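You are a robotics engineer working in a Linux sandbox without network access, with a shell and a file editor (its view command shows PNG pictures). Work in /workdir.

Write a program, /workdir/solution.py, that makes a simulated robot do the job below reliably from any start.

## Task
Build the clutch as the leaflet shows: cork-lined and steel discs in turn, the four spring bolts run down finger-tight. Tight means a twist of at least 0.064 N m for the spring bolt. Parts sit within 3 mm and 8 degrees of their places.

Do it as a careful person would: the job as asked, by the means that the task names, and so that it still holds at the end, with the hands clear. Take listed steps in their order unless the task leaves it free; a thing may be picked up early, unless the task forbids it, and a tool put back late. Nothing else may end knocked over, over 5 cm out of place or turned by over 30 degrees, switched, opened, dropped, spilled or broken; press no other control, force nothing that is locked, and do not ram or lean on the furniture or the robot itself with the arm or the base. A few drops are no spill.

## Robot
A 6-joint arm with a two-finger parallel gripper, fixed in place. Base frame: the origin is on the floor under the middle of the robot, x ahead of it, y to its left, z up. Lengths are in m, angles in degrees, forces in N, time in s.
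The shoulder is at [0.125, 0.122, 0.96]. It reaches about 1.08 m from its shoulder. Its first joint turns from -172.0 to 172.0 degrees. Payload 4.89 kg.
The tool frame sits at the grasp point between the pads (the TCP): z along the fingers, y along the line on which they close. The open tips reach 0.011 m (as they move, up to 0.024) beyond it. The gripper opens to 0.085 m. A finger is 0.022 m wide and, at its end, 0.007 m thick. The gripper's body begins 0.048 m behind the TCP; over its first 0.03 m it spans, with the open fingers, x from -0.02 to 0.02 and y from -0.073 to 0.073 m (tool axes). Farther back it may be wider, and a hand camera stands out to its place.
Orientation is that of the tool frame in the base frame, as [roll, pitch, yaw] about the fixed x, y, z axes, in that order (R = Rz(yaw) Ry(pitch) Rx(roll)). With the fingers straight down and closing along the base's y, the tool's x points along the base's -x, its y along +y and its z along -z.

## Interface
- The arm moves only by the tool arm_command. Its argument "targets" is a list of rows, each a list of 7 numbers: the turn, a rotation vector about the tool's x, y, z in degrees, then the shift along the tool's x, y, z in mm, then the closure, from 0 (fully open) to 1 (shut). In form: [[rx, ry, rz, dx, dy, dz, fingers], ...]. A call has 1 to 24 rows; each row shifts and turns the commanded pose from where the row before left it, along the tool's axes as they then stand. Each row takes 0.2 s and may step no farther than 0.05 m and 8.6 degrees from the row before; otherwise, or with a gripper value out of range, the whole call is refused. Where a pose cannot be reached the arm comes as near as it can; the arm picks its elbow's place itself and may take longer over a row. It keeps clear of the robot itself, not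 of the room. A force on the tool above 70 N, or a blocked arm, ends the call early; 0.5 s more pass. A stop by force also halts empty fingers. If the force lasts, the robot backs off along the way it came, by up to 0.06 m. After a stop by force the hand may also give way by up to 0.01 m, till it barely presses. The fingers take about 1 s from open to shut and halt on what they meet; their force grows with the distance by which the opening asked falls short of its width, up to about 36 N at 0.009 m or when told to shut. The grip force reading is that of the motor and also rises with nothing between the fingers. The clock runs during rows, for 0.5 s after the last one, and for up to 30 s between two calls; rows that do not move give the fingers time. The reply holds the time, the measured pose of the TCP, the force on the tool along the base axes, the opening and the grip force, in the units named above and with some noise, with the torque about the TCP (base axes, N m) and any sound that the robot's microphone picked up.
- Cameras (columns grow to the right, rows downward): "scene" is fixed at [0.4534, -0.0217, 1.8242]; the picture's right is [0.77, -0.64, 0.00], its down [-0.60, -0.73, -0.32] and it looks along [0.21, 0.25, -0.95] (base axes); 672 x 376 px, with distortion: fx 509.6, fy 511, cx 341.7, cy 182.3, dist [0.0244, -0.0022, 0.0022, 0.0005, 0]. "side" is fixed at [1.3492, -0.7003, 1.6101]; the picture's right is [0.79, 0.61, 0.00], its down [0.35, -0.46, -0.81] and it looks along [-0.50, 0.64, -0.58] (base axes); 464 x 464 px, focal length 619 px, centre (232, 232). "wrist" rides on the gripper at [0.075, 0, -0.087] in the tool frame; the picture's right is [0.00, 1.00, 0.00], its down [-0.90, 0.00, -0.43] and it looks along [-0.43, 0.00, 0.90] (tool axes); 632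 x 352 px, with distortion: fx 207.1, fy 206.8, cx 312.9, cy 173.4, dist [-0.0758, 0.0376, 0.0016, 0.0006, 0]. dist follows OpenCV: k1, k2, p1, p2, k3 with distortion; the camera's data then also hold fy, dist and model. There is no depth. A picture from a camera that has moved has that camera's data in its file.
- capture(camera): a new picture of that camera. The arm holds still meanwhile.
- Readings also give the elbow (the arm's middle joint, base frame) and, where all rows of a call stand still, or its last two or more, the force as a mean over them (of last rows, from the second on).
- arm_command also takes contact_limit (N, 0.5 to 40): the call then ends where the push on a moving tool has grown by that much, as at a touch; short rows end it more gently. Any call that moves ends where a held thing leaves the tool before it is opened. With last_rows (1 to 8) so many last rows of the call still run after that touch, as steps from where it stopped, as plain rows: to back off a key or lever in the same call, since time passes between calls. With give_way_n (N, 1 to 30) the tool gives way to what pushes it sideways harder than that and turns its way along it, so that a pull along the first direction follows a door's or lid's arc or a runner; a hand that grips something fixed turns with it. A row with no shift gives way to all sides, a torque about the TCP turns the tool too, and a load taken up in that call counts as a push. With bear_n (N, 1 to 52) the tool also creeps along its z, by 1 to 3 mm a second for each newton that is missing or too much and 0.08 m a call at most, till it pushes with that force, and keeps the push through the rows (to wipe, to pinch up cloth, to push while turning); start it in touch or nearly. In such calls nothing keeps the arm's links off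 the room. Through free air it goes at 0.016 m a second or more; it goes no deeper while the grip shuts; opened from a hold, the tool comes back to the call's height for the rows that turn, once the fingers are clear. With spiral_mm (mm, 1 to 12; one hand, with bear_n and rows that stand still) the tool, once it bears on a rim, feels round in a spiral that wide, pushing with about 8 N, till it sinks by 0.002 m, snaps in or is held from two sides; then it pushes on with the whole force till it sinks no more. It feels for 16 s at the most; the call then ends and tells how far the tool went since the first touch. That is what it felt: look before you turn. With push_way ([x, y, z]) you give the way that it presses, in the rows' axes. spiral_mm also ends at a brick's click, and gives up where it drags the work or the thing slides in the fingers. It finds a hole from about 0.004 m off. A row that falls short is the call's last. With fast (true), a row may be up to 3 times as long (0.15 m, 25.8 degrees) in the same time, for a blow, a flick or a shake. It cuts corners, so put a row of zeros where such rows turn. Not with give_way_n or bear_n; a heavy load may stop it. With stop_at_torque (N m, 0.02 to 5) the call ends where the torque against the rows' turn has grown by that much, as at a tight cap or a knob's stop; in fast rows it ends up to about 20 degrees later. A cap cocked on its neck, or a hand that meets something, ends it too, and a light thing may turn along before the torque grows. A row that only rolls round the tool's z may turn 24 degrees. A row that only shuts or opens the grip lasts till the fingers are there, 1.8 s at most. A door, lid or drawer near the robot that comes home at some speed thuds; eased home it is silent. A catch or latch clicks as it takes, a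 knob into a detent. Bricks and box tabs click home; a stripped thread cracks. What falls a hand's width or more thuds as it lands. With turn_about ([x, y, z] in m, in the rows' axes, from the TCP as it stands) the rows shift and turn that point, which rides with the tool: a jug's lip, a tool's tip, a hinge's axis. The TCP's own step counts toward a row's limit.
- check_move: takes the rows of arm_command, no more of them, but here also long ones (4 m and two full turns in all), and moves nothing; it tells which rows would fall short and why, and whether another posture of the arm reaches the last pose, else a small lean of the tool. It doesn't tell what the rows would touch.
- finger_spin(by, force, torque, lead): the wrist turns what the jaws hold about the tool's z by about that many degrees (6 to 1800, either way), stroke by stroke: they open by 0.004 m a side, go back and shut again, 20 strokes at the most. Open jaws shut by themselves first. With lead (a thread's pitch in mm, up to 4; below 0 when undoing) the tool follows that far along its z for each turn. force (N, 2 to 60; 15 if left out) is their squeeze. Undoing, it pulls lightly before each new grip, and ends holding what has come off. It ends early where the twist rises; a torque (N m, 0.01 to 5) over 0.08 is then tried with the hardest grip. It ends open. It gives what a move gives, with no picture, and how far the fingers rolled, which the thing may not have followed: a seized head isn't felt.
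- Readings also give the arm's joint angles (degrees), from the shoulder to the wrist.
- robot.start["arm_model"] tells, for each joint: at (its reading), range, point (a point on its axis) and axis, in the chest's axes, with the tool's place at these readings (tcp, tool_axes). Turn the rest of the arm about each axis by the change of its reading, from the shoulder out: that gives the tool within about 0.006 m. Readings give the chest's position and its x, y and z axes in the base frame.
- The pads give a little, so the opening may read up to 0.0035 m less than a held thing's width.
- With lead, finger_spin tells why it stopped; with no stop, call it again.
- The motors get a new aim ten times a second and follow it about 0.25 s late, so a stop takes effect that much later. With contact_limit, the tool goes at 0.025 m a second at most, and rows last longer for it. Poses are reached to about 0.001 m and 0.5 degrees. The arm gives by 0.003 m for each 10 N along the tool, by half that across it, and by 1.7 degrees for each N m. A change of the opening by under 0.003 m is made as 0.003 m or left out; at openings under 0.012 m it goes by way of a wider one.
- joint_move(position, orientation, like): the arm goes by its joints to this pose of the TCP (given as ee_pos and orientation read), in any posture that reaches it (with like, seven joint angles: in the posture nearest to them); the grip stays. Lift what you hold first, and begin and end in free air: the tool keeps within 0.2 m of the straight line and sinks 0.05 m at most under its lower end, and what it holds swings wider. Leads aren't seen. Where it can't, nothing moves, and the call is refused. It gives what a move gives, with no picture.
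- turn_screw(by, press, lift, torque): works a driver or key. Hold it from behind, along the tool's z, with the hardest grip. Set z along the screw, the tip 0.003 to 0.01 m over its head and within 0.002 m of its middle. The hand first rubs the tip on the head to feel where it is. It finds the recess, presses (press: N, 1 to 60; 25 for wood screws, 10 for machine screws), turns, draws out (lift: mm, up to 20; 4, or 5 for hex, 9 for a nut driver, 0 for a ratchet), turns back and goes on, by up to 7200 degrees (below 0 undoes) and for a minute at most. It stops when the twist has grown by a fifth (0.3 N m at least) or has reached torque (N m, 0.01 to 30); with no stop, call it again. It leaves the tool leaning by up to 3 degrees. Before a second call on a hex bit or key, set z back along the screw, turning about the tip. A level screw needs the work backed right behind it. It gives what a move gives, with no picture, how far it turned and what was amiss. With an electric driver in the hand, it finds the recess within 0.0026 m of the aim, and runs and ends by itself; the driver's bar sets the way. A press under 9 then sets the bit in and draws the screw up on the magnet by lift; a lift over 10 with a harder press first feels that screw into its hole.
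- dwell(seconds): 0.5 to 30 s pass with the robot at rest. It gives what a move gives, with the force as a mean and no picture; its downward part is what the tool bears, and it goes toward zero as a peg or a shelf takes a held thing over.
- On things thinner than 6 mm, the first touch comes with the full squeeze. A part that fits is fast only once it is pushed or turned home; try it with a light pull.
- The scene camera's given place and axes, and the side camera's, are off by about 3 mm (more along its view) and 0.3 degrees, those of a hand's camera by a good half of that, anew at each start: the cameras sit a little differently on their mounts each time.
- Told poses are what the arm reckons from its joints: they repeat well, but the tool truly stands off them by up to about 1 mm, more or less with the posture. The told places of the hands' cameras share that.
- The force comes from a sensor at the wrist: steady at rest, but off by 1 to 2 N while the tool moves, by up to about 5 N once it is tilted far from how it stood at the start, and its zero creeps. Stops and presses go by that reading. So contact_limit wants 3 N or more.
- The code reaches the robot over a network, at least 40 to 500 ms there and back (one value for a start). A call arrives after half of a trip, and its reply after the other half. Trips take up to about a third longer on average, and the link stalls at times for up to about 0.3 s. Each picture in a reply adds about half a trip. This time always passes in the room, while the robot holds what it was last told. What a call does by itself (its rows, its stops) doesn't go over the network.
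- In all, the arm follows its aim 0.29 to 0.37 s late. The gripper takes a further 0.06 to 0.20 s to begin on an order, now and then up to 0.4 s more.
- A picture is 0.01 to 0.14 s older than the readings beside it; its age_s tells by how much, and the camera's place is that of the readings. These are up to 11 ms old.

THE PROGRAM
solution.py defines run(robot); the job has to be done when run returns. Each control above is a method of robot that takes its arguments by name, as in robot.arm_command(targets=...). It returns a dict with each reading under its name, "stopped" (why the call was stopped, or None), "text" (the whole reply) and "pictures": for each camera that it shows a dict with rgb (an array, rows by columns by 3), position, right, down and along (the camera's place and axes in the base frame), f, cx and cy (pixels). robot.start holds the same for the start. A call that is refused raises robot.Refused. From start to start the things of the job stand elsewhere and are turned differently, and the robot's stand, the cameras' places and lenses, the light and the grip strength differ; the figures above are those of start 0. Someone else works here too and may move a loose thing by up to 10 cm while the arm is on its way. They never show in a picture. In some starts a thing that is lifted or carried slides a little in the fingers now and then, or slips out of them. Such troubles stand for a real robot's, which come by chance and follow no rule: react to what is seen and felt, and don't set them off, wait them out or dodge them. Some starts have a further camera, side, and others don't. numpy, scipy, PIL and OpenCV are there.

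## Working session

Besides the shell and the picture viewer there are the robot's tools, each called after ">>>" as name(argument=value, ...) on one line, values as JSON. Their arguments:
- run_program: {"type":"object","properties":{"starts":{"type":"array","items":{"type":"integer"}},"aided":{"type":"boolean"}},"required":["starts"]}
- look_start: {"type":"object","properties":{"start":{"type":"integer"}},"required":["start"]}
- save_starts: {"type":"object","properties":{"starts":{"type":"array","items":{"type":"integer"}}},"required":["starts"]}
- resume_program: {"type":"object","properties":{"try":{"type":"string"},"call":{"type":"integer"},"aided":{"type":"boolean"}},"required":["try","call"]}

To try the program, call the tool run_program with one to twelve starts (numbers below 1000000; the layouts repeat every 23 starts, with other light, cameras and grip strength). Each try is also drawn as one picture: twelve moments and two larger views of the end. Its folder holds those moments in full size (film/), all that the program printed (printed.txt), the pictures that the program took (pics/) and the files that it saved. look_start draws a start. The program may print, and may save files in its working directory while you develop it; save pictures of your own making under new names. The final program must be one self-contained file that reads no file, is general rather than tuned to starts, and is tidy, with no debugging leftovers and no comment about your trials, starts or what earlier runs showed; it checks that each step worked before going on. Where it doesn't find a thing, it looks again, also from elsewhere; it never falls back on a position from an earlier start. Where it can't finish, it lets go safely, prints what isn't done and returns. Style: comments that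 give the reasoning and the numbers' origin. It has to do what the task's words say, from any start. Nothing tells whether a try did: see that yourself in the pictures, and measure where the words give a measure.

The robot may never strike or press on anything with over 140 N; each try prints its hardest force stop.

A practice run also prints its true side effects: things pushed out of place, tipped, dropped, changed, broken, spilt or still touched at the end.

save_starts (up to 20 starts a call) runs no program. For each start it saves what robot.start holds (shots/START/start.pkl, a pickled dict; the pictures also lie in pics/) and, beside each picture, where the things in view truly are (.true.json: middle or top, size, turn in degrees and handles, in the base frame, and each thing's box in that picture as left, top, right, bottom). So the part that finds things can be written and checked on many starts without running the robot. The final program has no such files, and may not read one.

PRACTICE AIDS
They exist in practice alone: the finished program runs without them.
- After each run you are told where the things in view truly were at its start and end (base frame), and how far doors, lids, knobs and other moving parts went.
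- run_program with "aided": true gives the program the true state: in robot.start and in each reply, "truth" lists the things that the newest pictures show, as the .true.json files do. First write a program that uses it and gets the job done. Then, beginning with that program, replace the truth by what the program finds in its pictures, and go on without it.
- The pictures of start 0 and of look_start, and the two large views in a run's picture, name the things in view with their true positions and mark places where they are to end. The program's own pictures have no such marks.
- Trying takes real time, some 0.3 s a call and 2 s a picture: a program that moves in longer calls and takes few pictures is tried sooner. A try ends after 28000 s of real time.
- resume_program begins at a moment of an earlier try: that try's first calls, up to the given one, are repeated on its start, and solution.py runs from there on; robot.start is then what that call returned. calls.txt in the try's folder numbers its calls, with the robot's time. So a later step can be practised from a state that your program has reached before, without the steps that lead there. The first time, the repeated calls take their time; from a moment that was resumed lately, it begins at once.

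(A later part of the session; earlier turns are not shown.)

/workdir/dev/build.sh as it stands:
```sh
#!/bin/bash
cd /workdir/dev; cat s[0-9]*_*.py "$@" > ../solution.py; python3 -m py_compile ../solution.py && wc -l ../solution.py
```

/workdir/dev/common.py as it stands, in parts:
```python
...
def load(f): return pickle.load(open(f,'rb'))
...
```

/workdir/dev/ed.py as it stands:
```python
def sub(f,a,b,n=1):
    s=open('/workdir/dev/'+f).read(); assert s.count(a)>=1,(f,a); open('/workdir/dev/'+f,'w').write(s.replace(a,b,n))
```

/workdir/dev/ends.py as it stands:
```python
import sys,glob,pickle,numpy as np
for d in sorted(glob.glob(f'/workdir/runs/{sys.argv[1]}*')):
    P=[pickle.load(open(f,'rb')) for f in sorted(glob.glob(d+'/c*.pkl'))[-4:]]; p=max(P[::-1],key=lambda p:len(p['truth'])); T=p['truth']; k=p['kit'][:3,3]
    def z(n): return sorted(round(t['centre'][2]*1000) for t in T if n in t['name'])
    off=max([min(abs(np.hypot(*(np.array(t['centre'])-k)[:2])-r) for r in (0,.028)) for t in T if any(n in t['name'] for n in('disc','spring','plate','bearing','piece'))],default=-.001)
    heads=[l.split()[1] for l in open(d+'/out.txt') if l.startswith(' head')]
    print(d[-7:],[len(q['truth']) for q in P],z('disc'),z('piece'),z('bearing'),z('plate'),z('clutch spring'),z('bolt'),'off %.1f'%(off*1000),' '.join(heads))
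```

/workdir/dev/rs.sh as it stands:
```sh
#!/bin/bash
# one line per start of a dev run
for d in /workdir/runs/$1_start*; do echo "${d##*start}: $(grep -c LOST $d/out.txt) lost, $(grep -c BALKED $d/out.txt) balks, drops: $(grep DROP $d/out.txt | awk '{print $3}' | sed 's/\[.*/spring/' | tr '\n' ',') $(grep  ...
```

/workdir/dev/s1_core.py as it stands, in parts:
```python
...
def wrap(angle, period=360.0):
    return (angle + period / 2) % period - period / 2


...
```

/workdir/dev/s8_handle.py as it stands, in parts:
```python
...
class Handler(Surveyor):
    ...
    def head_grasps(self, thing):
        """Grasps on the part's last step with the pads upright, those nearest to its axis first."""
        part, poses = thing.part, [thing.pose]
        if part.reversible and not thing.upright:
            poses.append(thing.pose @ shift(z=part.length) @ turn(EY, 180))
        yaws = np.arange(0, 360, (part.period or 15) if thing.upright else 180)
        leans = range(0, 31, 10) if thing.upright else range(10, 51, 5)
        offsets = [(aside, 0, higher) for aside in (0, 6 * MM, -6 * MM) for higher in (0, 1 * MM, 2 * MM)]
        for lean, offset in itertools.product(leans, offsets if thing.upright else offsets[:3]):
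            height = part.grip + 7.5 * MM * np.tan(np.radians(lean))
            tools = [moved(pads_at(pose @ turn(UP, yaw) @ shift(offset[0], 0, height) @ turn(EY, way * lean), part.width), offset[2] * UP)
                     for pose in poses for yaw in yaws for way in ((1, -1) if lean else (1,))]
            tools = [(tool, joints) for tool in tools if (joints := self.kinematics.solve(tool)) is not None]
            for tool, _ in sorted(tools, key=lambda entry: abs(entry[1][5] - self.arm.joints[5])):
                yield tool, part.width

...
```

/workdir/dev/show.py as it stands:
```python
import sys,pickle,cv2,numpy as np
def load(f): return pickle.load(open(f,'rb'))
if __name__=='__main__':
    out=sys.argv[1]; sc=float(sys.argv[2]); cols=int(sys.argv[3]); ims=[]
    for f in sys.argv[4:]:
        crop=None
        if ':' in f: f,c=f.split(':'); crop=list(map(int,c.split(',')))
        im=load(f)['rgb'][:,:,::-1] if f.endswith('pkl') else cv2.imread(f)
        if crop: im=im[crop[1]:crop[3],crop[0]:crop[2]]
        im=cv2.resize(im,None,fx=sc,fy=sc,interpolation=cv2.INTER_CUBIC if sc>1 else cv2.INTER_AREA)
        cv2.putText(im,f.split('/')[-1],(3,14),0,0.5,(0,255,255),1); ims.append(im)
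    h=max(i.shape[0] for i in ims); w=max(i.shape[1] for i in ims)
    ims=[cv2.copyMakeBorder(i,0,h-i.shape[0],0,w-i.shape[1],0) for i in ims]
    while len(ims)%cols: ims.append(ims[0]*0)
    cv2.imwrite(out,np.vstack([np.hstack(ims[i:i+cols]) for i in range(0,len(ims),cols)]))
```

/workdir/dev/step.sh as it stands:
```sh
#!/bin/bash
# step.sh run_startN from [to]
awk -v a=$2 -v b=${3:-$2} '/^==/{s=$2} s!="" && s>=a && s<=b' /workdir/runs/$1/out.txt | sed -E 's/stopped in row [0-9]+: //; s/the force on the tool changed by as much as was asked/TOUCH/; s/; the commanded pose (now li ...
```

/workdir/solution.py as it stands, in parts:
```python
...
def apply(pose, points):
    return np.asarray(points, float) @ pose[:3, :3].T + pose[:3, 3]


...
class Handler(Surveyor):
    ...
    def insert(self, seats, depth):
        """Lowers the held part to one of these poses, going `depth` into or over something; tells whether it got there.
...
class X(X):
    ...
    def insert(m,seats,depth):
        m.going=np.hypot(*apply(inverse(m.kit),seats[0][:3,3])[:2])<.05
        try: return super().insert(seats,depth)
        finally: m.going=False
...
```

```bash
cd /workdir; cat > dev/t_at.py <<'E'
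import sys, pickle, glob, json, numpy as np, cv2
sys.path.insert(0,'/workdir'); 
import solution as S
run, u, v = sys.argv[1], float(sys.argv[2]), float(sys.argv[3]); last=int(sys.argv[4]) if len(sys.argv)>4 else 200
pk=sorted(glob.glob(f'/workdir/runs/{run}/c*.pkl'))
kit=None
for f in pk[::-1]:
    d=pickle.load(open(f,'rb'))
    if d.get('kit') is not None: kit=d['kit']; break
p=S.apply(kit,(u/1000,v/1000,0.01))
out=[]
for f in sorted(glob.glob(f'/workdir/runs/{run}/pics/*wrist.json'),key=lambda f:int(f.split('/')[-1].split('_')[0]))[-last:]:
    c=json.load(open(f)); d=p-np.array(c['position']); z=d@np.array(c['along'])
    if z<0.05: continue
    x=c['cx']+c['f']*(d@np.array(c['right']))/z; y=c['cy']+c['f']*(d@np.array(c['down']))/z
    if 50<x<580 and 40<y<230: out.append((np.linalg.norm(d),f,int(x),int(y)))
out.sort(); tiles=[]
for dist,f,x,y in out[:8]:
    im=cv2.imread(f.replace('.json','.png')); t=cv2.resize(im[y-40:y+40,x-50:x+50],(300,240),interpolation=cv2.INTER_CUBIC)
    cv2.putText(t,f.split('/')[-1][:4],(2,14),0,.5,(0,255,255)); tiles.append(t)
while len(tiles)<8: tiles.append(np.zeros((240,300,3),np.uint8))
cv2.imwrite('/workdir/v/a.png',np.vstack([np.hstack(tiles[:4]),np.hstack(tiles[4:])]))
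E
python3 dev/t_at.py 064_start123 417 112 60
```

```text
(no output)
```

View /workdir/v/a.png

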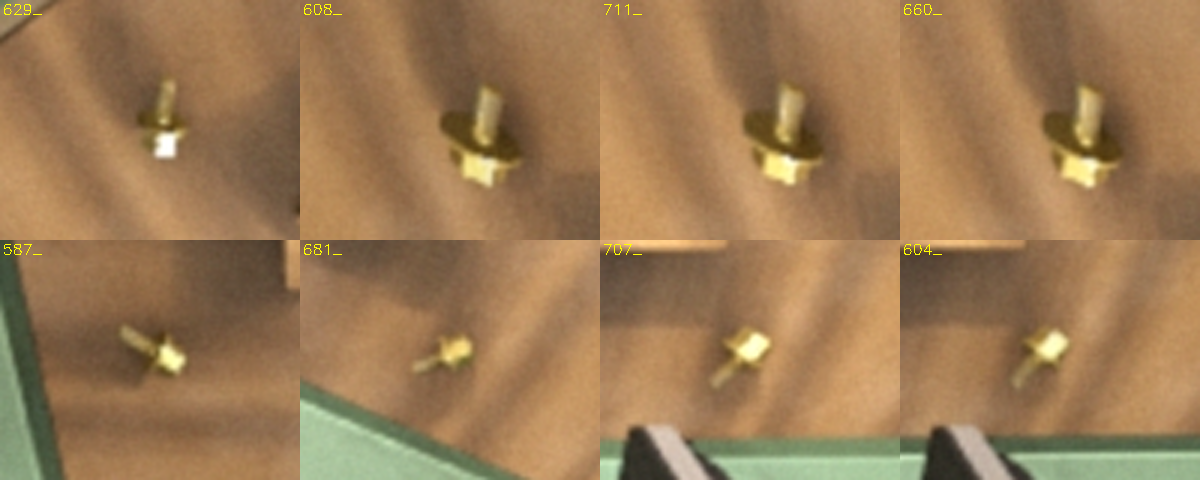

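```bash
cd /workdir; grep -A12 DROP runs/064_start123/out.txt | cut -c1-200 | head -30; ls runs/064_start123/*.png; python3 dev/show.py v/b.png 1 1 runs/064_start123/film/11_1569s.png
```

```text
DROP spring [  7.  32. 125.]
  now []
LOST 1018.7 [  8.  32. 180.]
inspect spring [0.02 0.1  0.09] [111.7 175.    8.3] 0.0
inspect spring [0.65 0.64 0.57] [123.  182.9   8.3] 0.0
haul [ 0.    0.71 -0.71]
take spring there 0.57 None width 27.7 0.0 err [-0.3  0.3 -0.5 -4.  -3.5 -1.2]
inspect spring [0.59 0.65 0.58] [104.1 188.1   8.3] 0.0
haul [ 0.    0.71 -0.71]
take spring there 0.58 None width 27.1 0.0 err [ 0.3 -0.  -0.8  4.2 -1.7 -2.5]
inspect spring [0.62 0.63 0.58] [ 92.4 189.6   8.3] 0.0
haul [ 0.    0.71 -0.71]
take spring there 0.58 None width 27.3 0.0 err [ 0.2 -0.2 -1.1 -2.   1.7  3.7]
runs/064_start123/film.png
```

View /workdir/v/b.png

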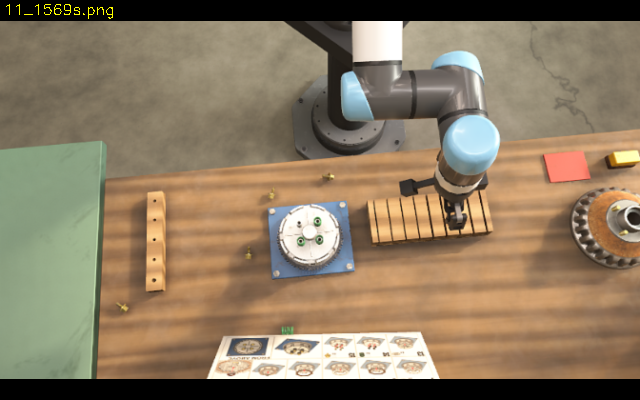

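```bash
cd /workdir; grep -A40 DROP runs/064_start123/out.txt | cut -c1-150 | tail -28; grep -n "def without" -A14 dev/s1_core.py; grep -n "LEAFLET\|def leaflet_sheet" dev/s3_fixtures.py | head; grep -n "def leaflet_sheet" -A5 dev/s3_fixtures.py;  python3 dev/t_at.py 064_start123 92 190 330
```

```text
inspect spring [0.61 0.63 0.56] [ 78.8 191.2   8.3] 0.0
haul [ 0.    0.71 -0.71]
take spring there 0.57 None width 27.2 0.0 err [ 0.5  0.  -0.1 -2.3  0.  -1.2]
inspect spring [0.64 0.62 0.61] [189.8 157.9  13. ] 1.0
take spring there 0.65 None width 16.6 0.0168 err [ 0.1  0.3 -0.5 -1.7 -0.   1.7]
insert spring True [-0.  -0.   0.8] [-0.4 -0.5 -1.1]
sees spring 0.54 0.7
== 15 spring 4 123 1248 105
pressure plate []
release bearing []
spring []
spring bolt [(0.47, 141, 18, 10, 108), (0.44, 418, 107, 10, 108), (0.39, 78, -117, 10, 108), (0.38, -53, -144, 10, 108), (0.37, 415, 111, 7, 68), (0.1
push piece []
top spring [(0.0, 17, 19, 76, 1.0), (0.0, 20, 23, 76, 1.0), (0.0, -18, 18, 76, 1.0)] 0.0
top spring [(0.04, 356, 56, 13, 1.0), (0.04, 356, 62, 13, 1.0), (0.03, 354, -128, 30, 0.0)] 0.04
top spring [(0.11, -315, 19, 46, 0.0), (0.11, -371, 15, 46, 0.0), (0.11, -371, 3, 46, 0.0)] 0.11
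pressure plate []
release bearing []
spring [(0.11, 417, 118, 8, 90)]
spring bolt [(0.49, 140, 18, 10, 108), (0.44, 418, 107, 10, 108), (0.39, -54, -145, 10, 108), (0.38, -56, -144, 7, 68), (0.3, 80, -115, 7, 68)]
push piece []
top spring [(0.0, -18, 19, 76, 1.0), (0.0, 17, 19, 76, 1.0), (0.0, 20, 24, 76, 1.0)] 0.0
top spring [(0.04, 350, 49, 30, 0.0), (0.04, 355, -128, 30, 0.0), (0.03, 356, 58, 13, 1.0)] 0.04
top spring [(0.12, -370, 14, 46, 0.0), (0.12, -371, -1, 46, 0.0), (0.11, -131, -26, 46, 0.0)] 0.12
pressure plate []
release bearing []
spring []
spring bolt [(0.47, 140, 18, 10, 108), (0.39, 412, 111, 10, 108), (0.38, 78, -117, 10, 108), (0.38, 416, 110, 7, 68), (0.33, -54, -144, 10, 108), (0.2
393:    def without(self, solids, grow=1):
394-        """A copy in which these solids are blanked."""
395-        other = copy.copy(self)
396-        other.rgb = np.where(self.cover([solid.corners() for solid in solids], grow)[..., None], np.float32("nan"), self.rgb)
397-        return other
398-
399-
400-class Patch:
401-    """A grid on the plane z = 0 of a frame, for redrawing pictures as seen square to that plane."""
402-
403-    def __init__(self, pose, half_x, half_y, cell):
404-        self.pose, self.cell = pose, cell
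405-        self.x, self.y = np.meshgrid(*(np.arange(-round(h / cell), round(h / cell) + 1) * cell for h in (half_x, half_y)))
406-        self.points = apply(pose, np.stack([self.x, self.y, 0 * self.x], axis=-1))
407-
5:LEAFLET_HALF, LEAFLET_LENGTH, LEAFLET_FOOT, LEAFLET_LEAN = 211 * MM, 300 * MM, 10 * MM, 30.0
8:def leaflet_sheet(foot):
10:    return foot @ shift(z=LEAFLET_FOOT) @ turn(EX, -LEAFLET_LEAN)
17:        sides = [(side * (LEAFLET_HALF - inset), 0, z) for side in (-1, 1) for z in np.linspace(0.02, 0.2, 10)]
8:def leaflet_sheet(foot):
9-    """The sheet's frame, z up along it and y into its stand, from a level frame under its lower edge."""
10-    return foot @ shift(z=LEAFLET_FOOT) @ turn(EX, -LEAFLET_LEAN)
11-
12-
13-def find_leaflet(views, kit):
```

View /workdir/v/a.png

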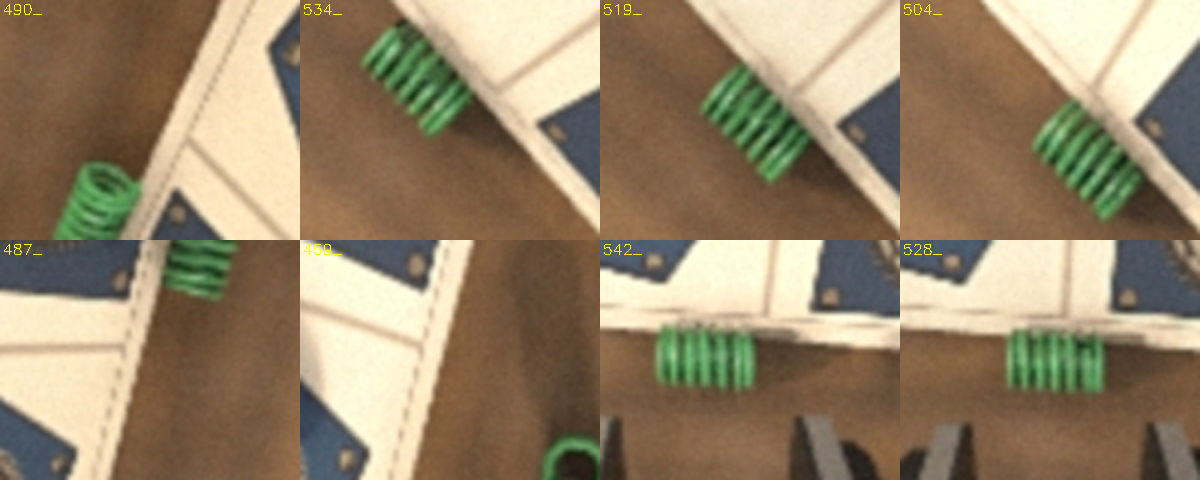

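```bash
cd /workdir/dev; python3 - <<'E'
from ed import sub
sub('s8_handle.py', """        for lean, offset in itertools.product(leans, offsets if thing.upright else offsets[:3]):
""", """        roll = self.arm.joints[5] + wrap(75 * thing.misses, 180)  # what a finger has met may not be in the way from another side
        for lean, offset in itertools.product(leans, offsets if thing.upright else offsets[:3]):
""")
sub('s8_handle.py', "key=lambda entry: abs(entry[1][5] - self.arm.joints[5])):\n                yield", "key=lambda entry: abs(entry[1][5] - roll)):\n                yield")
E
grep -n "^def wrap" -A3 s1_core.py; ./build.sh x_base.py x_all.py; grep -n "^STATE\|^ONLY" x_all.py
```

```text
41:def wrap(angle, period=360.0):
42-    return (angle + period / 2) % period - period / 2
43-
44-
2284 ../solution.py
16:STATE=None
17:ONLY=None
```

>>> run_program(starts=[116,126,127,128,129,130,131,132,133,134,135,136], aided=true)

```text
start 116: the program ran to its end; ended at 566 s after 228 calls; force stops 0; side effects: none; picture: runs/065_start116/film.png
truly, at the start (base frame, m): cork-lined disc middle [0.428, 0.499, 0.819], turned 45.0 degrees; steel disc middle [0.534, 0.392, 0.818], turned 135.0 degrees; cork-lined disc middle [0.449, 0.477, 0.819], turned 45.0 degrees; steel disc middle [0.555, 0.371, 0.818], turned 135.0 degrees; cork-lined disc middle [0.47, 0.456, 0.819], turned 45.0 degrees; steel disc middle [0.576, 0.35, 0.818], turned 135.0 degrees; cork-lined disc middle [0.491, 0.435, 0.819], turned 45.0 degrees; steel disc middle [0.597, 0.329, 0.818], turned -45.0 degrees; cork-lined disc middle [0.513, 0.414, 0.819], turned 45.0 degrees; push piece middle [0.928, -0.133, 0.765], turned -14.0 degrees; release bearing middle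 [0.878, 0.191, 0.754], turned 70.0 degrees; pressure plate middle [0.928, 0.101, 0.76], turned -37.0 degrees; clutch spring middle [0.629, 0.11, 0.763], turned 142.0 degrees; clutch spring middle [1.067, 0.113, 0.763], turned -43.0 degrees; clutch spring middle [0.701, 0.1, 0.763], turned -44.0 degrees; clutch spring middle [0.748, -0.019, 0.763], turned 109.0 degrees
truly, at the end (base frame, m):

start 126: the program ran to its end; ended at 2487 s after 824 calls; force stops 0; side effects: none; picture: runs/065_start126/film.png
truly, at the start (base frame, m): cork-lined disc middle [0.357, 0.499, 0.819], turned 45.0 degrees; steel disc middle [0.463, 0.392, 0.818], turned 135.0 degrees; cork-lined disc middle [0.378, 0.477, 0.819], turned 45.0 degrees; steel disc middle [0.484, 0.371, 0.818], turned 135.0 degrees; cork-lined disc middle [0.4, 0.456, 0.819], turned 45.0 degrees; steel disc middle [0.506, 0.35, 0.818], turned 135.0 degrees; cork-lined disc middle [0.421, 0.435, 0.819], turned 45.0 degrees; steel disc middle [0.527, 0.329, 0.818], turned -45.0 degrees; cork-lined disc middle [0.442, 0.414, 0.819], turned 45.0 degrees; push piece middle [0.737, 0.286, 0.76], turned 159.0 degrees; release bearing middle [0.926, -0.094, 0.754], turned 51.0 degrees; pressure plate middle [0.821, 0.164, 0.76], turned -124.0 degrees; clutch spring middle [0.881, 0.054, 0.763], turned 141.0 degrees; clutch spring middle [1.045, 0.034, 0.763], turned -71.0 degrees; clutch spring middle [0.793, 0.029, 0.763], turned -129.0 degrees; clutch spring middle [0.839, 0.005, 0.763], turned 9.0 degrees
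truly, at the end (base frame, m):

start 127: the program ran to its end; ended at 2224 s after 758 calls; force stops 0; side effects: none; picture: runs/065_start127/film.png
truly, at the start (base frame, m): cork-lined disc middle [0.357, 0.428, 0.819], turned 45.0 degrees; steel disc middle [0.463, 0.322, 0.818], turned 135.0 degrees; cork-lined disc middle [0.378, 0.407, 0.819], turned 45.0 degrees; steel disc middle [0.484, 0.3, 0.818], turned 135.0 degrees; cork-lined disc middle [0.4, 0.385, 0.819], turned 45.0 degrees; steel disc middle [0.506, 0.279, 0.818], turned 135.0 degrees; cork-lined disc middle [0.421, 0.364, 0.819], turned 45.0 degrees; steel disc middle [0.527, 0.258, 0.818], turned -45.0 degrees; cork-lined disc middle [0.442, 0.343, 0.819], turned 45.0 degrees; push piece middle [0.73, 0.248, 0.765], turned 51.0 degrees; release bearing middle [0.553, 0.232, 0.754], turned 1.0 degrees; pressure plate middle [0.815, 0.07, 0.76], turned 67.0 degrees; clutch spring middle [0.538, 0.078, 0.763], turned -14.0 degrees; clutch spring middle [0.949, 0.06, 0.763], turned -111.0 degrees; clutch spring middle [0.7, 0.293, 0.763], turned -143.0 degrees; clutch spring middle [0.726, -0.097, 0.763], turned -160.0 degrees
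truly, at the end (base frame, m): cork-lined disc middle [0.647, 0.167, 0.786], turned 45.0 degrees; steel disc middle [0.647, 0.166, 0.804], turned 105.0 degrees; cork-lined disc middle [0.647, 0.166, 0.791], turned 45.0 degrees; steel disc middle [0.647, 0.166, 0.799], turned 106.0 degrees; cork-lined disc middle [0.647, 0.166, 0.796], turned 45.0 degrees; steel disc middle [0.647, 0.166, 0.793], turned 104.0 degrees; cork-lined disc middle [0.647, 0.166, 0.801], turned 45.0 degrees; steel disc middle [0.647, 0.166, 0.788], turned 104.0 degrees; cork-lined disc middle [0.647, 0.166, 0.806], turned 45.0 degrees; push piece middle [0.647, 0.166, 0.805], turned 53.0 degrees; release bearing middle [0.647, 0.166, 0.813], turned 1.0 degrees; pressure plate middle [0.647, 0.166, 0.818], turned 45.0 degrees; clutch spring middle [0.675, 0.166, 0.826], turned -74.0 degrees; clutch spring middle [0.619, 0.166, 0.826], turned -155.0 degrees; clutch spring middle [0.647, 0.138, 0.826], turned -127.0 degrees; clutch spring middle [0.647, 0.194, 0.826], turned -100.0 degrees

start 128: the program ran to its end; ended at 2626 s after 1028 calls; force stops 0; side effects: none; picture: runs/065_start128/film.png
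truly, at the start (base frame, m): cork-lined disc middle [0.357, 0.569, 0.819], turned 45.0 degrees; steel disc middle [0.463, 0.463, 0.818], turned 135.0 degrees; cork-lined disc middle [0.378, 0.548, 0.819], turned 45.0 degrees; steel disc middle [0.484, 0.442, 0.818], turned 135.0 degrees; cork-lined disc middle [0.4, 0.527, 0.819], turned 45.0 degrees; steel disc middle [0.506, 0.421, 0.818], turned 135.0 degrees; cork-lined disc middle [0.421, 0.506, 0.819], turned 45.0 degrees; steel disc middle [0.527, 0.4, 0.818], turned -45.0 degrees; cork-lined disc middle [0.442, 0.484, 0.819], turned 45.0 degrees; push piece middle [0.928, -0.003, 0.765], turned 116.0 degrees; release bearing middle [0.51, 0.261, 0.754], turned 15.0 degrees; pressure plate middle [0.81, 0.226, 0.76], turned -101.0 degrees; clutch spring middle [0.571, 0.119, 0.763], turned 128.0 degrees; clutch spring middle [0.532, 0.342, 0.763], turned -160.0 degrees; clutch spring middle [0.553, 0.224, 0.763], turned -50.0 degrees; clutch spring middle [0.762, 0.03, 0.763], turned -124.0 degrees
truly, at the end (base frame, m):

start 129: the program ran to its end; ended at 2351 s after 816 calls; force stops 0; side effects: none; picture: runs/065_start129/film.png
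truly, at the start (base frame, m): cork-lined disc middle [0.357, 0.499, 0.819], turned 45.0 degrees; steel disc middle [0.463, 0.392, 0.818], turned 135.0 degrees; cork-lined disc middle [0.378, 0.477, 0.819], turned 45.0 degrees; steel disc middle [0.484, 0.371, 0.818], turned 135.0 degrees; cork-lined disc middle [0.4, 0.456, 0.819], turned 45.0 degrees; steel disc middle [0.506, 0.35, 0.818], turned 135.0 degrees; cork-lined disc middle [0.421, 0.435, 0.819], turned 45.0 degrees; steel disc middle [0.527, 0.329, 0.818], turned -45.0 degrees; cork-lined disc middle [0.442, 0.414, 0.819], turned 45.0 degrees; push piece middle [0.751, 0.257, 0.765], turned 136.0 degrees; release bearing middle [0.769, 0.126, 0.754], turned 25.0 degrees; pressure plate middle [0.972, 0.143, 0.76], turned 153.0 degrees; clutch spring middle [0.951, -0.024, 0.763], turned -103.0 degrees; clutch spring middle [0.487, 0.198, 0.763], turned 102.0 degrees; clutch spring middle [0.929, -0.065, 0.763], turned -128.0 degrees; clutch spring middle [0.576, 0.109, 0.763], turned -131.0 degrees
truly, at the end (base frame, m):

start 130: the program ran to its end; ended at 2070 s after 756 calls; force stops 0; side effects: none; picture: runs/065_start130/film.png
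truly, at the start (base frame, m): cork-lined disc middle [0.392, 0.605, 0.819], turned 45.0 degrees; steel disc middle [0.499, 0.498, 0.818], turned 135.0 degrees; cork-lined disc middle [0.414, 0.583, 0.819], turned 45.0 degrees; steel disc middle [0.52, 0.477, 0.818], turned 135.0 degrees; cork-lined disc middle [0.435, 0.562, 0.819], turned 45.0 degrees; steel disc middle [0.541, 0.456, 0.818], turned 135.0 degrees; cork-lined disc middle [0.456, 0.541, 0.819], turned 45.0 degrees; steel disc middle [0.562, 0.435, 0.818], turned -45.0 degrees; cork-lined disc middle [0.477, 0.52, 0.819], turned 45.0 degrees; push piece middle [0.679, 0.19, 0.765], turned 42.0 degrees; release bearing middle [0.801, 0.084, 0.754], turned -172.0 degrees; pressure plate middle [0.849, 0.248, 0.76], turned -49.0 degrees; clutch spring middle [0.594, 0.242, 0.763], turned -104.0 degrees; clutch spring middle [0.919, 0.173, 0.763], turned 142.0 degrees; clutch spring middle [1.021, 0.067, 0.763], turned -13.0 degrees; clutch spring middle [0.757, 0.454, 0.763], turned -20.0 degrees
truly, at the end (base frame, m): cork-lined disc middle [0.683, 0.342, 0.786], turned 90.0 degrees; steel disc middle [0.682, 0.343, 0.804], turned 105.0 degrees; cork-lined disc middle [0.683, 0.343, 0.791], turned 90.0 degrees; steel disc middle [0.682, 0.343, 0.799], turned 104.0 degrees; cork-lined disc middle [0.683, 0.343, 0.796], turned 90.0 degrees; steel disc middle [0.682, 0.342, 0.793], turned 104.0 degrees; cork-lined disc middle [0.683, 0.342, 0.801], turned 90.0 degrees; steel disc middle [0.683, 0.343, 0.788], turned 107.0 degrees; cork-lined disc middle [0.682, 0.343, 0.806], turned 90.0 degrees; push piece middle [0.683, 0.343, 0.805], turned 51.0 degrees; release bearing middle [0.683, 0.343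, 0.813], turned -172.0 degrees; pressure plate middle [0.683, 0.343, 0.818], turned -45.0 degrees; clutch spring middle [0.682, 0.371, 0.826], turned -89.0 degrees; clutch spring middle [0.654, 0.343, 0.826], turned 81.0 degrees; clutch spring middle [0.711, 0.343, 0.826], turned -28.0 degrees; clutch spring middle [0.682, 0.315, 0.826], turned -6.0 degrees

start 131: the program ran to its end; ended at 2068 s after 768 calls; force stops 0; side effects: none; picture: runs/065_start131/film.png
truly, at the start (base frame, m): cork-lined disc middle [0.357, 0.499, 0.819], turned 45.0 degrees; steel disc middle [0.463, 0.392, 0.818], turned 135.0 degrees; cork-lined disc middle [0.378, 0.477, 0.819], turned 45.0 degrees; steel disc middle [0.484, 0.371, 0.818], turned 135.0 degrees; cork-lined disc middle [0.4, 0.456, 0.819], turned 45.0 degrees; steel disc middle [0.506, 0.35, 0.818], turned 135.0 degrees; cork-lined disc middle [0.421, 0.435, 0.819], turned 45.0 degrees; steel disc middle [0.527, 0.329, 0.818], turned -45.0 degrees; cork-lined disc middle [0.442, 0.414, 0.819], turned 45.0 degrees; push piece middle [1.068, 0.096, 0.765], turned -125.0 degrees; release bearing middle [0.772, 0.308, 0.754], turned 119.0 degrees; pressure plate middle [0.845, 0.123, 0.76], turned 35.0 degrees; clutch spring middle [0.849, -0.175, 0.763], turned -102.0 degrees; clutch spring middle [0.918, -0.105, 0.763], turned -46.0 degrees; clutch spring middle [0.479, 0.223, 0.763], turned -134.0 degrees; clutch spring middle [0.993, 0.116, 0.763], turned -48.0 degrees
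truly, at the end (base frame, m): cork-lined disc middle [0.647, 0.237, 0.786], turned 90.0 degrees; cork-lined disc middle [0.647, 0.237, 0.791], turned 90.0 degrees; cork-lined disc middle [0.647, 0.236, 0.796], turned 90.0 degrees; cork-lined disc middle [0.647, 0.236, 0.801], turned 90.0 degrees; cork-lined disc middle [0.647, 0.237, 0.806], turned 90.0 degrees; push piece middle [0.647, 0.237, 0.805], turned 145.0 degrees; release bearing middle [0.647, 0.237, 0.813], turned 103.0 degrees; pressure plate middle [0.647, 0.237, 0.818], turned 45.0 degrees; clutch spring middle [0.675, 0.237, 0.826], turned -131.0 degrees; clutch spring middle [0.619, 0.237, 0.826], turned -76.0 degrees; clutch spring middle [0.646, 0.265, 0.826], turned -119.0 degrees; clutch spring middle [0.646, 0.209, 0.826], turned 12.0 degrees; spring bolt middle [0.619, 0.237, 0.838], turned 150.0 degrees; spring bolt middle [0.647, 0.209, 0.838], turned 165.0 degrees; spring bolt middle [0.675, 0.237, 0.838], turned -99.0 degrees; spring bolt middle [0.647, 0.265, 0.838], turned 45.0 degrees

start 132: the program ran to its end; ended at 2191 s after 765 calls; force stops 0; side effects: none; picture: runs/065_start132/film.png
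truly, at the start (base frame, m): cork-lined disc middle [0.322, 0.463, 0.819], turned 45.0 degrees; steel disc middle [0.428, 0.357, 0.818], turned 135.0 degrees; cork-lined disc middle [0.343, 0.442, 0.819], turned 45.0 degrees; steel disc middle [0.449, 0.336, 0.818], turned 135.0 degrees; cork-lined disc middle [0.364, 0.421, 0.819], turned 45.0 degrees; steel disc middle [0.47, 0.315, 0.818], turned 135.0 degrees; cork-lined disc middle [0.385, 0.4, 0.819], turned 45.0 degrees; steel disc middle [0.491, 0.294, 0.818], turned -45.0 degrees; cork-lined disc middle [0.407, 0.378, 0.819], turned 45.0 degrees; push piece middle [0.664, 0.331, 0.765], turned -97.0 degrees; release bearing middle [0.671, -0.083, 0.754], turned -68.0 degrees; pressure plate middle [0.785, 0.045, 0.76], turned 48.0 degrees; clutch spring middle [0.659, -0.03, 0.763], turned 92.0 degrees; clutch spring middle [0.934, 0.079, 0.763], turned -21.0 degrees; clutch spring middle [0.721, 0.131, 0.763], turned -108.0 degrees; clutch spring middle [0.497, 0.134, 0.763], turned 74.0 degrees
truly, at the end (base frame, m): cork-lined disc middle [0.612, 0.202, 0.786], turned 90.0 degrees; steel disc middle [0.612, 0.202, 0.804], turned 105.0 degrees; cork-lined disc middle [0.612, 0.201, 0.791], turned 90.0 degrees; steel disc middle [0.612, 0.202, 0.799], turned 105.0 degrees; cork-lined disc middle [0.612, 0.202, 0.796], turned 90.0 degrees; steel disc middle [0.612, 0.202, 0.793], turned 106.0 degrees; cork-lined disc middle [0.612, 0.201, 0.801], turned 45.0 degrees; steel disc middle [0.612, 0.201, 0.788], turned 107.0 degrees; cork-lined disc middle [0.612, 0.201, 0.806], turned 45.0 degrees; push piece middle [0.611, 0.201, 0.805], turned -110.0 degrees; release bearing middle [0.612, 0.201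, 0.813], turned -53.0 degrees; pressure plate middle [0.611, 0.202, 0.818], turned 45.0 degrees; clutch spring middle [0.611, 0.23, 0.826], turned 137.0 degrees; clutch spring middle [0.583, 0.202, 0.826], turned -66.0 degrees; clutch spring middle [0.611, 0.174, 0.826], turned -78.0 degrees; clutch spring middle [0.639, 0.202, 0.826], turned 14.0 degrees

start 133: the program ran to its end; ended at 2234 s after 830 calls; force stops 0; side effects: none; picture: runs/065_start133/film.png
truly, at the start (base frame, m): cork-lined disc middle [0.357, 0.64, 0.819], turned 45.0 degrees; steel disc middle [0.463, 0.534, 0.818], turned 135.0 degrees; cork-lined disc middle [0.378, 0.619, 0.819], turned 45.0 degrees; steel disc middle [0.484, 0.513, 0.818], turned 135.0 degrees; cork-lined disc middle [0.4, 0.598, 0.819], turned 45.0 degrees; steel disc middle [0.506, 0.491, 0.818], turned 135.0 degrees; cork-lined disc middle [0.421, 0.576, 0.819], turned 45.0 degrees; steel disc middle [0.527, 0.47, 0.818], turned -45.0 degrees; cork-lined disc middle [0.442, 0.555, 0.819], turned 45.0 degrees; push piece middle [0.642, 0.259, 0.765], turned 61.0 degrees; release bearing middle [0.463, 0.398, 0.754], turned -21.0 degrees; pressure plate middle [0.821, 0.257, 0.76], turned -96.0 degrees; clutch spring middle [0.548, 0.269, 0.763], turned -165.0 degrees; clutch spring middle [0.935, 0.297, 0.763], turned 58.0 degrees; clutch spring middle [0.734, 0.093, 0.763], turned 64.0 degrees; clutch spring middle [0.605, 0.229, 0.763], turned -83.0 degrees
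truly, at the end (base frame, m):

start 134: the program ran to its end; ended at 2789 s after 992 calls; force stops 0; side effects: none; picture: runs/065_start134/film.png
truly, at the start (base frame, m): cork-lined disc middle [0.392, 0.463, 0.819], turned 45.0 degrees; steel disc middle [0.499, 0.357, 0.818], turned 135.0 degrees; cork-lined disc middle [0.414, 0.442, 0.819], turned 45.0 degrees; steel disc middle [0.52, 0.336, 0.818], turned 135.0 degrees; cork-lined disc middle [0.435, 0.421, 0.819], turned 45.0 degrees; steel disc middle [0.541, 0.315, 0.818], turned 135.0 degrees; cork-lined disc middle [0.456, 0.4, 0.819], turned 45.0 degrees; steel disc middle [0.562, 0.294, 0.818], turned -45.0 degrees; cork-lined disc middle [0.477, 0.378, 0.819], turned 45.0 degrees; push piece middle [1.05, 0.062, 0.765], turned 96.0 degrees; release bearing middle [0.598, 0.082, 0.754], turned -101.0 degrees; pressure plate middle [0.857, 0.101, 0.76], turned -20.0 degrees; clutch spring middle [0.74, 0.307, 0.763], turned -66.0 degrees; clutch spring middle [0.48, 0.187, 0.763], turned 47.0 degrees; clutch spring middle [0.735, -0.065, 0.763], turned 12.0 degrees; clutch spring middle [0.556, 0.127, 0.763], turned -44.0 degrees
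truly, at the end (base frame, m):

start 135: the program ran to its end; ended at 2076 s after 768 calls; force stops 0; side effects: none; picture: runs/065_start135/film.png
truly, at the start (base frame, m): cork-lined disc middle [0.392, 0.675, 0.819], turned 45.0 degrees; steel disc middle [0.499, 0.569, 0.818], turned 135.0 degrees; cork-lined disc middle [0.414, 0.654, 0.819], turned 45.0 degrees; steel disc middle [0.52, 0.548, 0.818], turned 135.0 degrees; cork-lined disc middle [0.435, 0.633, 0.819], turned 45.0 degrees; steel disc middle [0.541, 0.527, 0.818], turned 135.0 degrees; cork-lined disc middle [0.456, 0.612, 0.819], turned 45.0 degrees; steel disc middle [0.562, 0.506, 0.818], turned -45.0 degrees; cork-lined disc middle [0.477, 0.59, 0.819], turned 45.0 degrees; push piece middle [0.804, 0.468, 0.765], turned -174.0 degrees; release bearing middle [0.833, 0.385, 0.754], turned -103.0 degrees; pressure plate middle [0.885, 0.233, 0.76], turned 77.0 degrees; clutch spring middle [0.619, 0.262, 0.763], turned 158.0 degrees; clutch spring middle [0.584, 0.289, 0.763], turned 87.0 degrees; clutch spring middle [0.876, -0.008, 0.763], turned -157.0 degrees; clutch spring middle [0.555, 0.381, 0.763], turned 170.0 degrees
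truly, at the end (base frame, m):

start 136: the program ran to its end; ended at 2449 s after 781 calls; force stops 0; side effects: none; picture: runs/065_start136/film.png
truly, at the start (base frame, m): cork-lined disc middle [0.392, 0.605, 0.819], turned 45.0 degrees; steel disc middle [0.499, 0.498, 0.818], turned 135.0 degrees; cork-lined disc middle [0.414, 0.583, 0.819], turned 45.0 degrees; steel disc middle [0.52, 0.477, 0.818], turned 135.0 degrees; cork-lined disc middle [0.435, 0.562, 0.819], turned 45.0 degrees; steel disc middle [0.541, 0.456, 0.818], turned 135.0 degrees; cork-lined disc middle [0.456, 0.541, 0.819], turned 45.0 degrees; steel disc middle [0.562, 0.435, 0.818], turned -45.0 degrees; cork-lined disc middle [0.477, 0.52, 0.819], turned 45.0 degrees; push piece middle [0.92, 0.146, 0.765], turned 82.0 degrees; release bearing middle [0.872, 0.23, 0.754], turned 15.0 degrees; pressure plate middle [1.041, 0.305, 0.76], turned 164.0 degrees; clutch spring middle [1.066, 0.123, 0.763], turned 16.0 degrees; clutch spring middle [0.546, 0.289, 0.763], turned -23.0 degrees; clutch spring middle [0.96, 0.037, 0.763], turned 18.0 degrees; clutch spring middle [0.719, 0.184, 0.763], turned -8.0 degrees
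truly, at the end (base frame, m):
```

```bash
cd /workdir; dev/rs.sh 065; python3 dev/ends.py 065 | cut -c1-150; dev/step.sh 065_start116 0 9 160 | head -70
```

```text
116: 0 lost, 0 balks, drops:  END GiveUp('a steel disc lies where the fingers cannot get at it')  3
126: 1 lost, 0 balks, drops:  DONE 2486 101 19
127: 0 lost, 0 balks, drops:  DONE 2223 93 19
128: 1 lost, 0 balks, drops:  DONE 2626 170 19
129: 0 lost, 0 balks, drops:  DONE 2350 101 19
130: 0 lost, 0 balks, drops:  DONE 2070 96 19
131: 0 lost, 0 balks, drops:  DONE 2068 95 19
132: 0 lost, 0 balks, drops:  DONE 2191 92 19
133: 0 lost, 0 balks, drops:  DONE 2234 101 19
134: 0 lost, 0 balks, drops:  DONE 2788 160 19
135: 0 lost, 0 balks, drops:  DONE 2076 93 19
136: 0 lost, 0 balks, drops:  DONE 2448 97 19
tart116 [0, 0, 0, 0] [] [] [] [] [] [] off -1.0 
tart126 [0, 0, 0, 0] [] [] [] [] [] [] off -1.0 -0.7 -0.8 -0.8 -0.9
tart127 [16, 16, 16, 16] [786, 788, 791, 793, 796, 799, 801, 804, 806] [805] [813] [818] [826, 826, 826, 826] [] off 0.7 -0.5 -0.5 -0.5 -0.4
tart128 [0, 0, 0, 0] [] [] [] [] [] [] off -1.0 -0.4 -0.5 -5.2 -0.6 -0.5
tart129 [0, 0, 0, 0] [] [] [] [] [] [] off -1.0 -0.4 -0.4 -0.5 -0.3
tart130 [16, 16, 16, 16] [786, 788, 791, 793, 796, 799, 801, 804, 806] [805] [813] [818] [826, 826, 826, 826] [] off 1.9 -0.2 -0.5 -0.3 -0.4
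tart131 [16, 16, 16, 16] [786, 791, 796, 801, 804, 806] [805] [813] [818] [826, 826, 826, 826] [838, 838, 838] off 0.7 -0.3 -0.3 -0.4 -0.2
tart132 [16, 16, 16, 16] [786, 788, 791, 793, 796, 799, 801, 804, 806] [805] [813] [818] [826, 826, 826, 826] [] off 1.3 -0.4 -0.4 -0.2 -0.3
tart133 [0, 0, 0, 0] [] [] [] [] [] [] off -1.0 -0.1 -0.1 -0.4 -0.1
tart134 [0, 0, 0, 0] [] [] [] [] [] [] off -1.0 0.1 -0.1 -0.3 -4.9 0.0
tart135 [0, 0, 0, 0] [] [] [] [] [] [] off -1.0 -0.6 -0.6 -0.7 -0.4
tart136 [0, 0, 0, 0] [] [] [] [] [] [] off -1.0 -0.7 -0.7 -0.7 -0.6
== 0 disc 1 of the pack (cork-lined disc) 24 90 33
rack -4 0.06 [-1.1 1.7 -1.4 -0.1 0.1 20.5]
rack -4 0.41 [ 0.5 1.4 0.2 -0.1 0.2 -0.9]
take True -1.0 0.0032 [ 0.6 -0.4 -0.3]
dip 158 0.4
 ring [0.11 0.37 0.37 0.31 0.46]
 ring [0.12 0.35 0.35 0.28 0.46]
see False [-1.4 0.9 57.4] 20 -21
 T [-2.3 1.2 56.5] 20 134
press -21 2.3
 ring [0.32 0.24 0.24 0.65 0. ]
see True [-0.1 -0.2 36. ] 0 -180
== 1 disc 2 of the pack (steel disc) 31 197 38
rack 4 0.27 [ 0. -0.7 -0. -0.3 -0.6 -2.3]
take True -1.0 0.002 [-0. -0.1 -0.2]
dip 150 0.6
 wedge 0.1
 ring [0.09 0.1 0.09 0. 0. ]
see True [-0. -0.4 38.5] 0 -180
== 2 disc 3 of the pack (cork-lined disc) 34 245 40
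rack -3 0.15 [ -0.2 0.4 -1. 0.3 -0. -44.8]
rack -3 0.41 [-0. 0.8 0.1 -0.2 0.1 -0.6]
take True -1.0 0.0032 [ 0.2 -0.5 -0.6]
dip 158 1.0
 ring [0.15 0.38 0.37 0.46 0.51]
 ring [0.14 0.36 0.36 0.42 0.51]
see False [-0.4 0.3 57. ] 16 -22
press -22 0.6
 ring [0.34 0.18 0.16 0.66 0.54]
see True [ 0.6 -0.2 41. ] 0 -180
== 3 disc 4 of the pack (steel disc) 41 333 45
rack 3 0.29 [-0.5 -0.5 -1.6 0.2 2.2 16.9]
take True -0.97 0.002 [ 0.1 0.4 -0.6]
dip 150 1.0
 wedge 0.07
 ring [-0.05 0.14 0.15 0. 0. ]
 wedge 0.11
 ring [-0.02 0.22 0.22 0. 0. ]
see False [-0.8 0.8 60. ] 1 -51
shuffle -14.7 None -1.3 [-0.3 -0.1 2.1]
 wedge 0.1
 ring [-0.05 0.19 0.19 0. 0. ]
 wedge 0.1
 ring [-0.02 0.23 0.23 0. 0. ]
see False [-0.6 0.4 59.5] 1 -82
shuffle -1.3 None -0.8 [-1. 0.2 3.8]
 wedge 0.1
 ring [-0.05 0.2 0.2 0. 0. ]
 wedge 0.09
 ring [-0.03 0.2 0.2 0. 0. ]
see False [-0.9 0.5 59.8] 0 -21
shuffle 9.8 None -1.1 [-0.9 -0.3 2.4]
 wedge 0.11
 ring [-0.05 0.21 0.21 0. 0. ]
 wedge 0.11
 ring [-0.02 0.24 0.24 0. 0. ]
see False [-1. 0.4 60.1] 1 -39
shuffle -10.4 None -1.3 [-1.5 -0.5 3. ]
 wedge 0.09
 ring [-0.05 0.19 0.19 0. 0. ]
 wedge 0.11
 ring [-0.02 0.23 0.23 0. 0. ]
see False [-1. 0.2 59.8] 1 -15
shuffle 10.6 None -1.1 [-1.1 -0.2 3.5]
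 wedge 0.09
 ring [-0.05 0.18 0.18 0. 0. ]
 wedge 0.11
 ring [0.03 0.24 0.24 0.03 0. ]
see False [-1.1 0.5 60. ] 1 -48
shuffle 9.0 None -1.0 [0.3 0.2 2.5]
```

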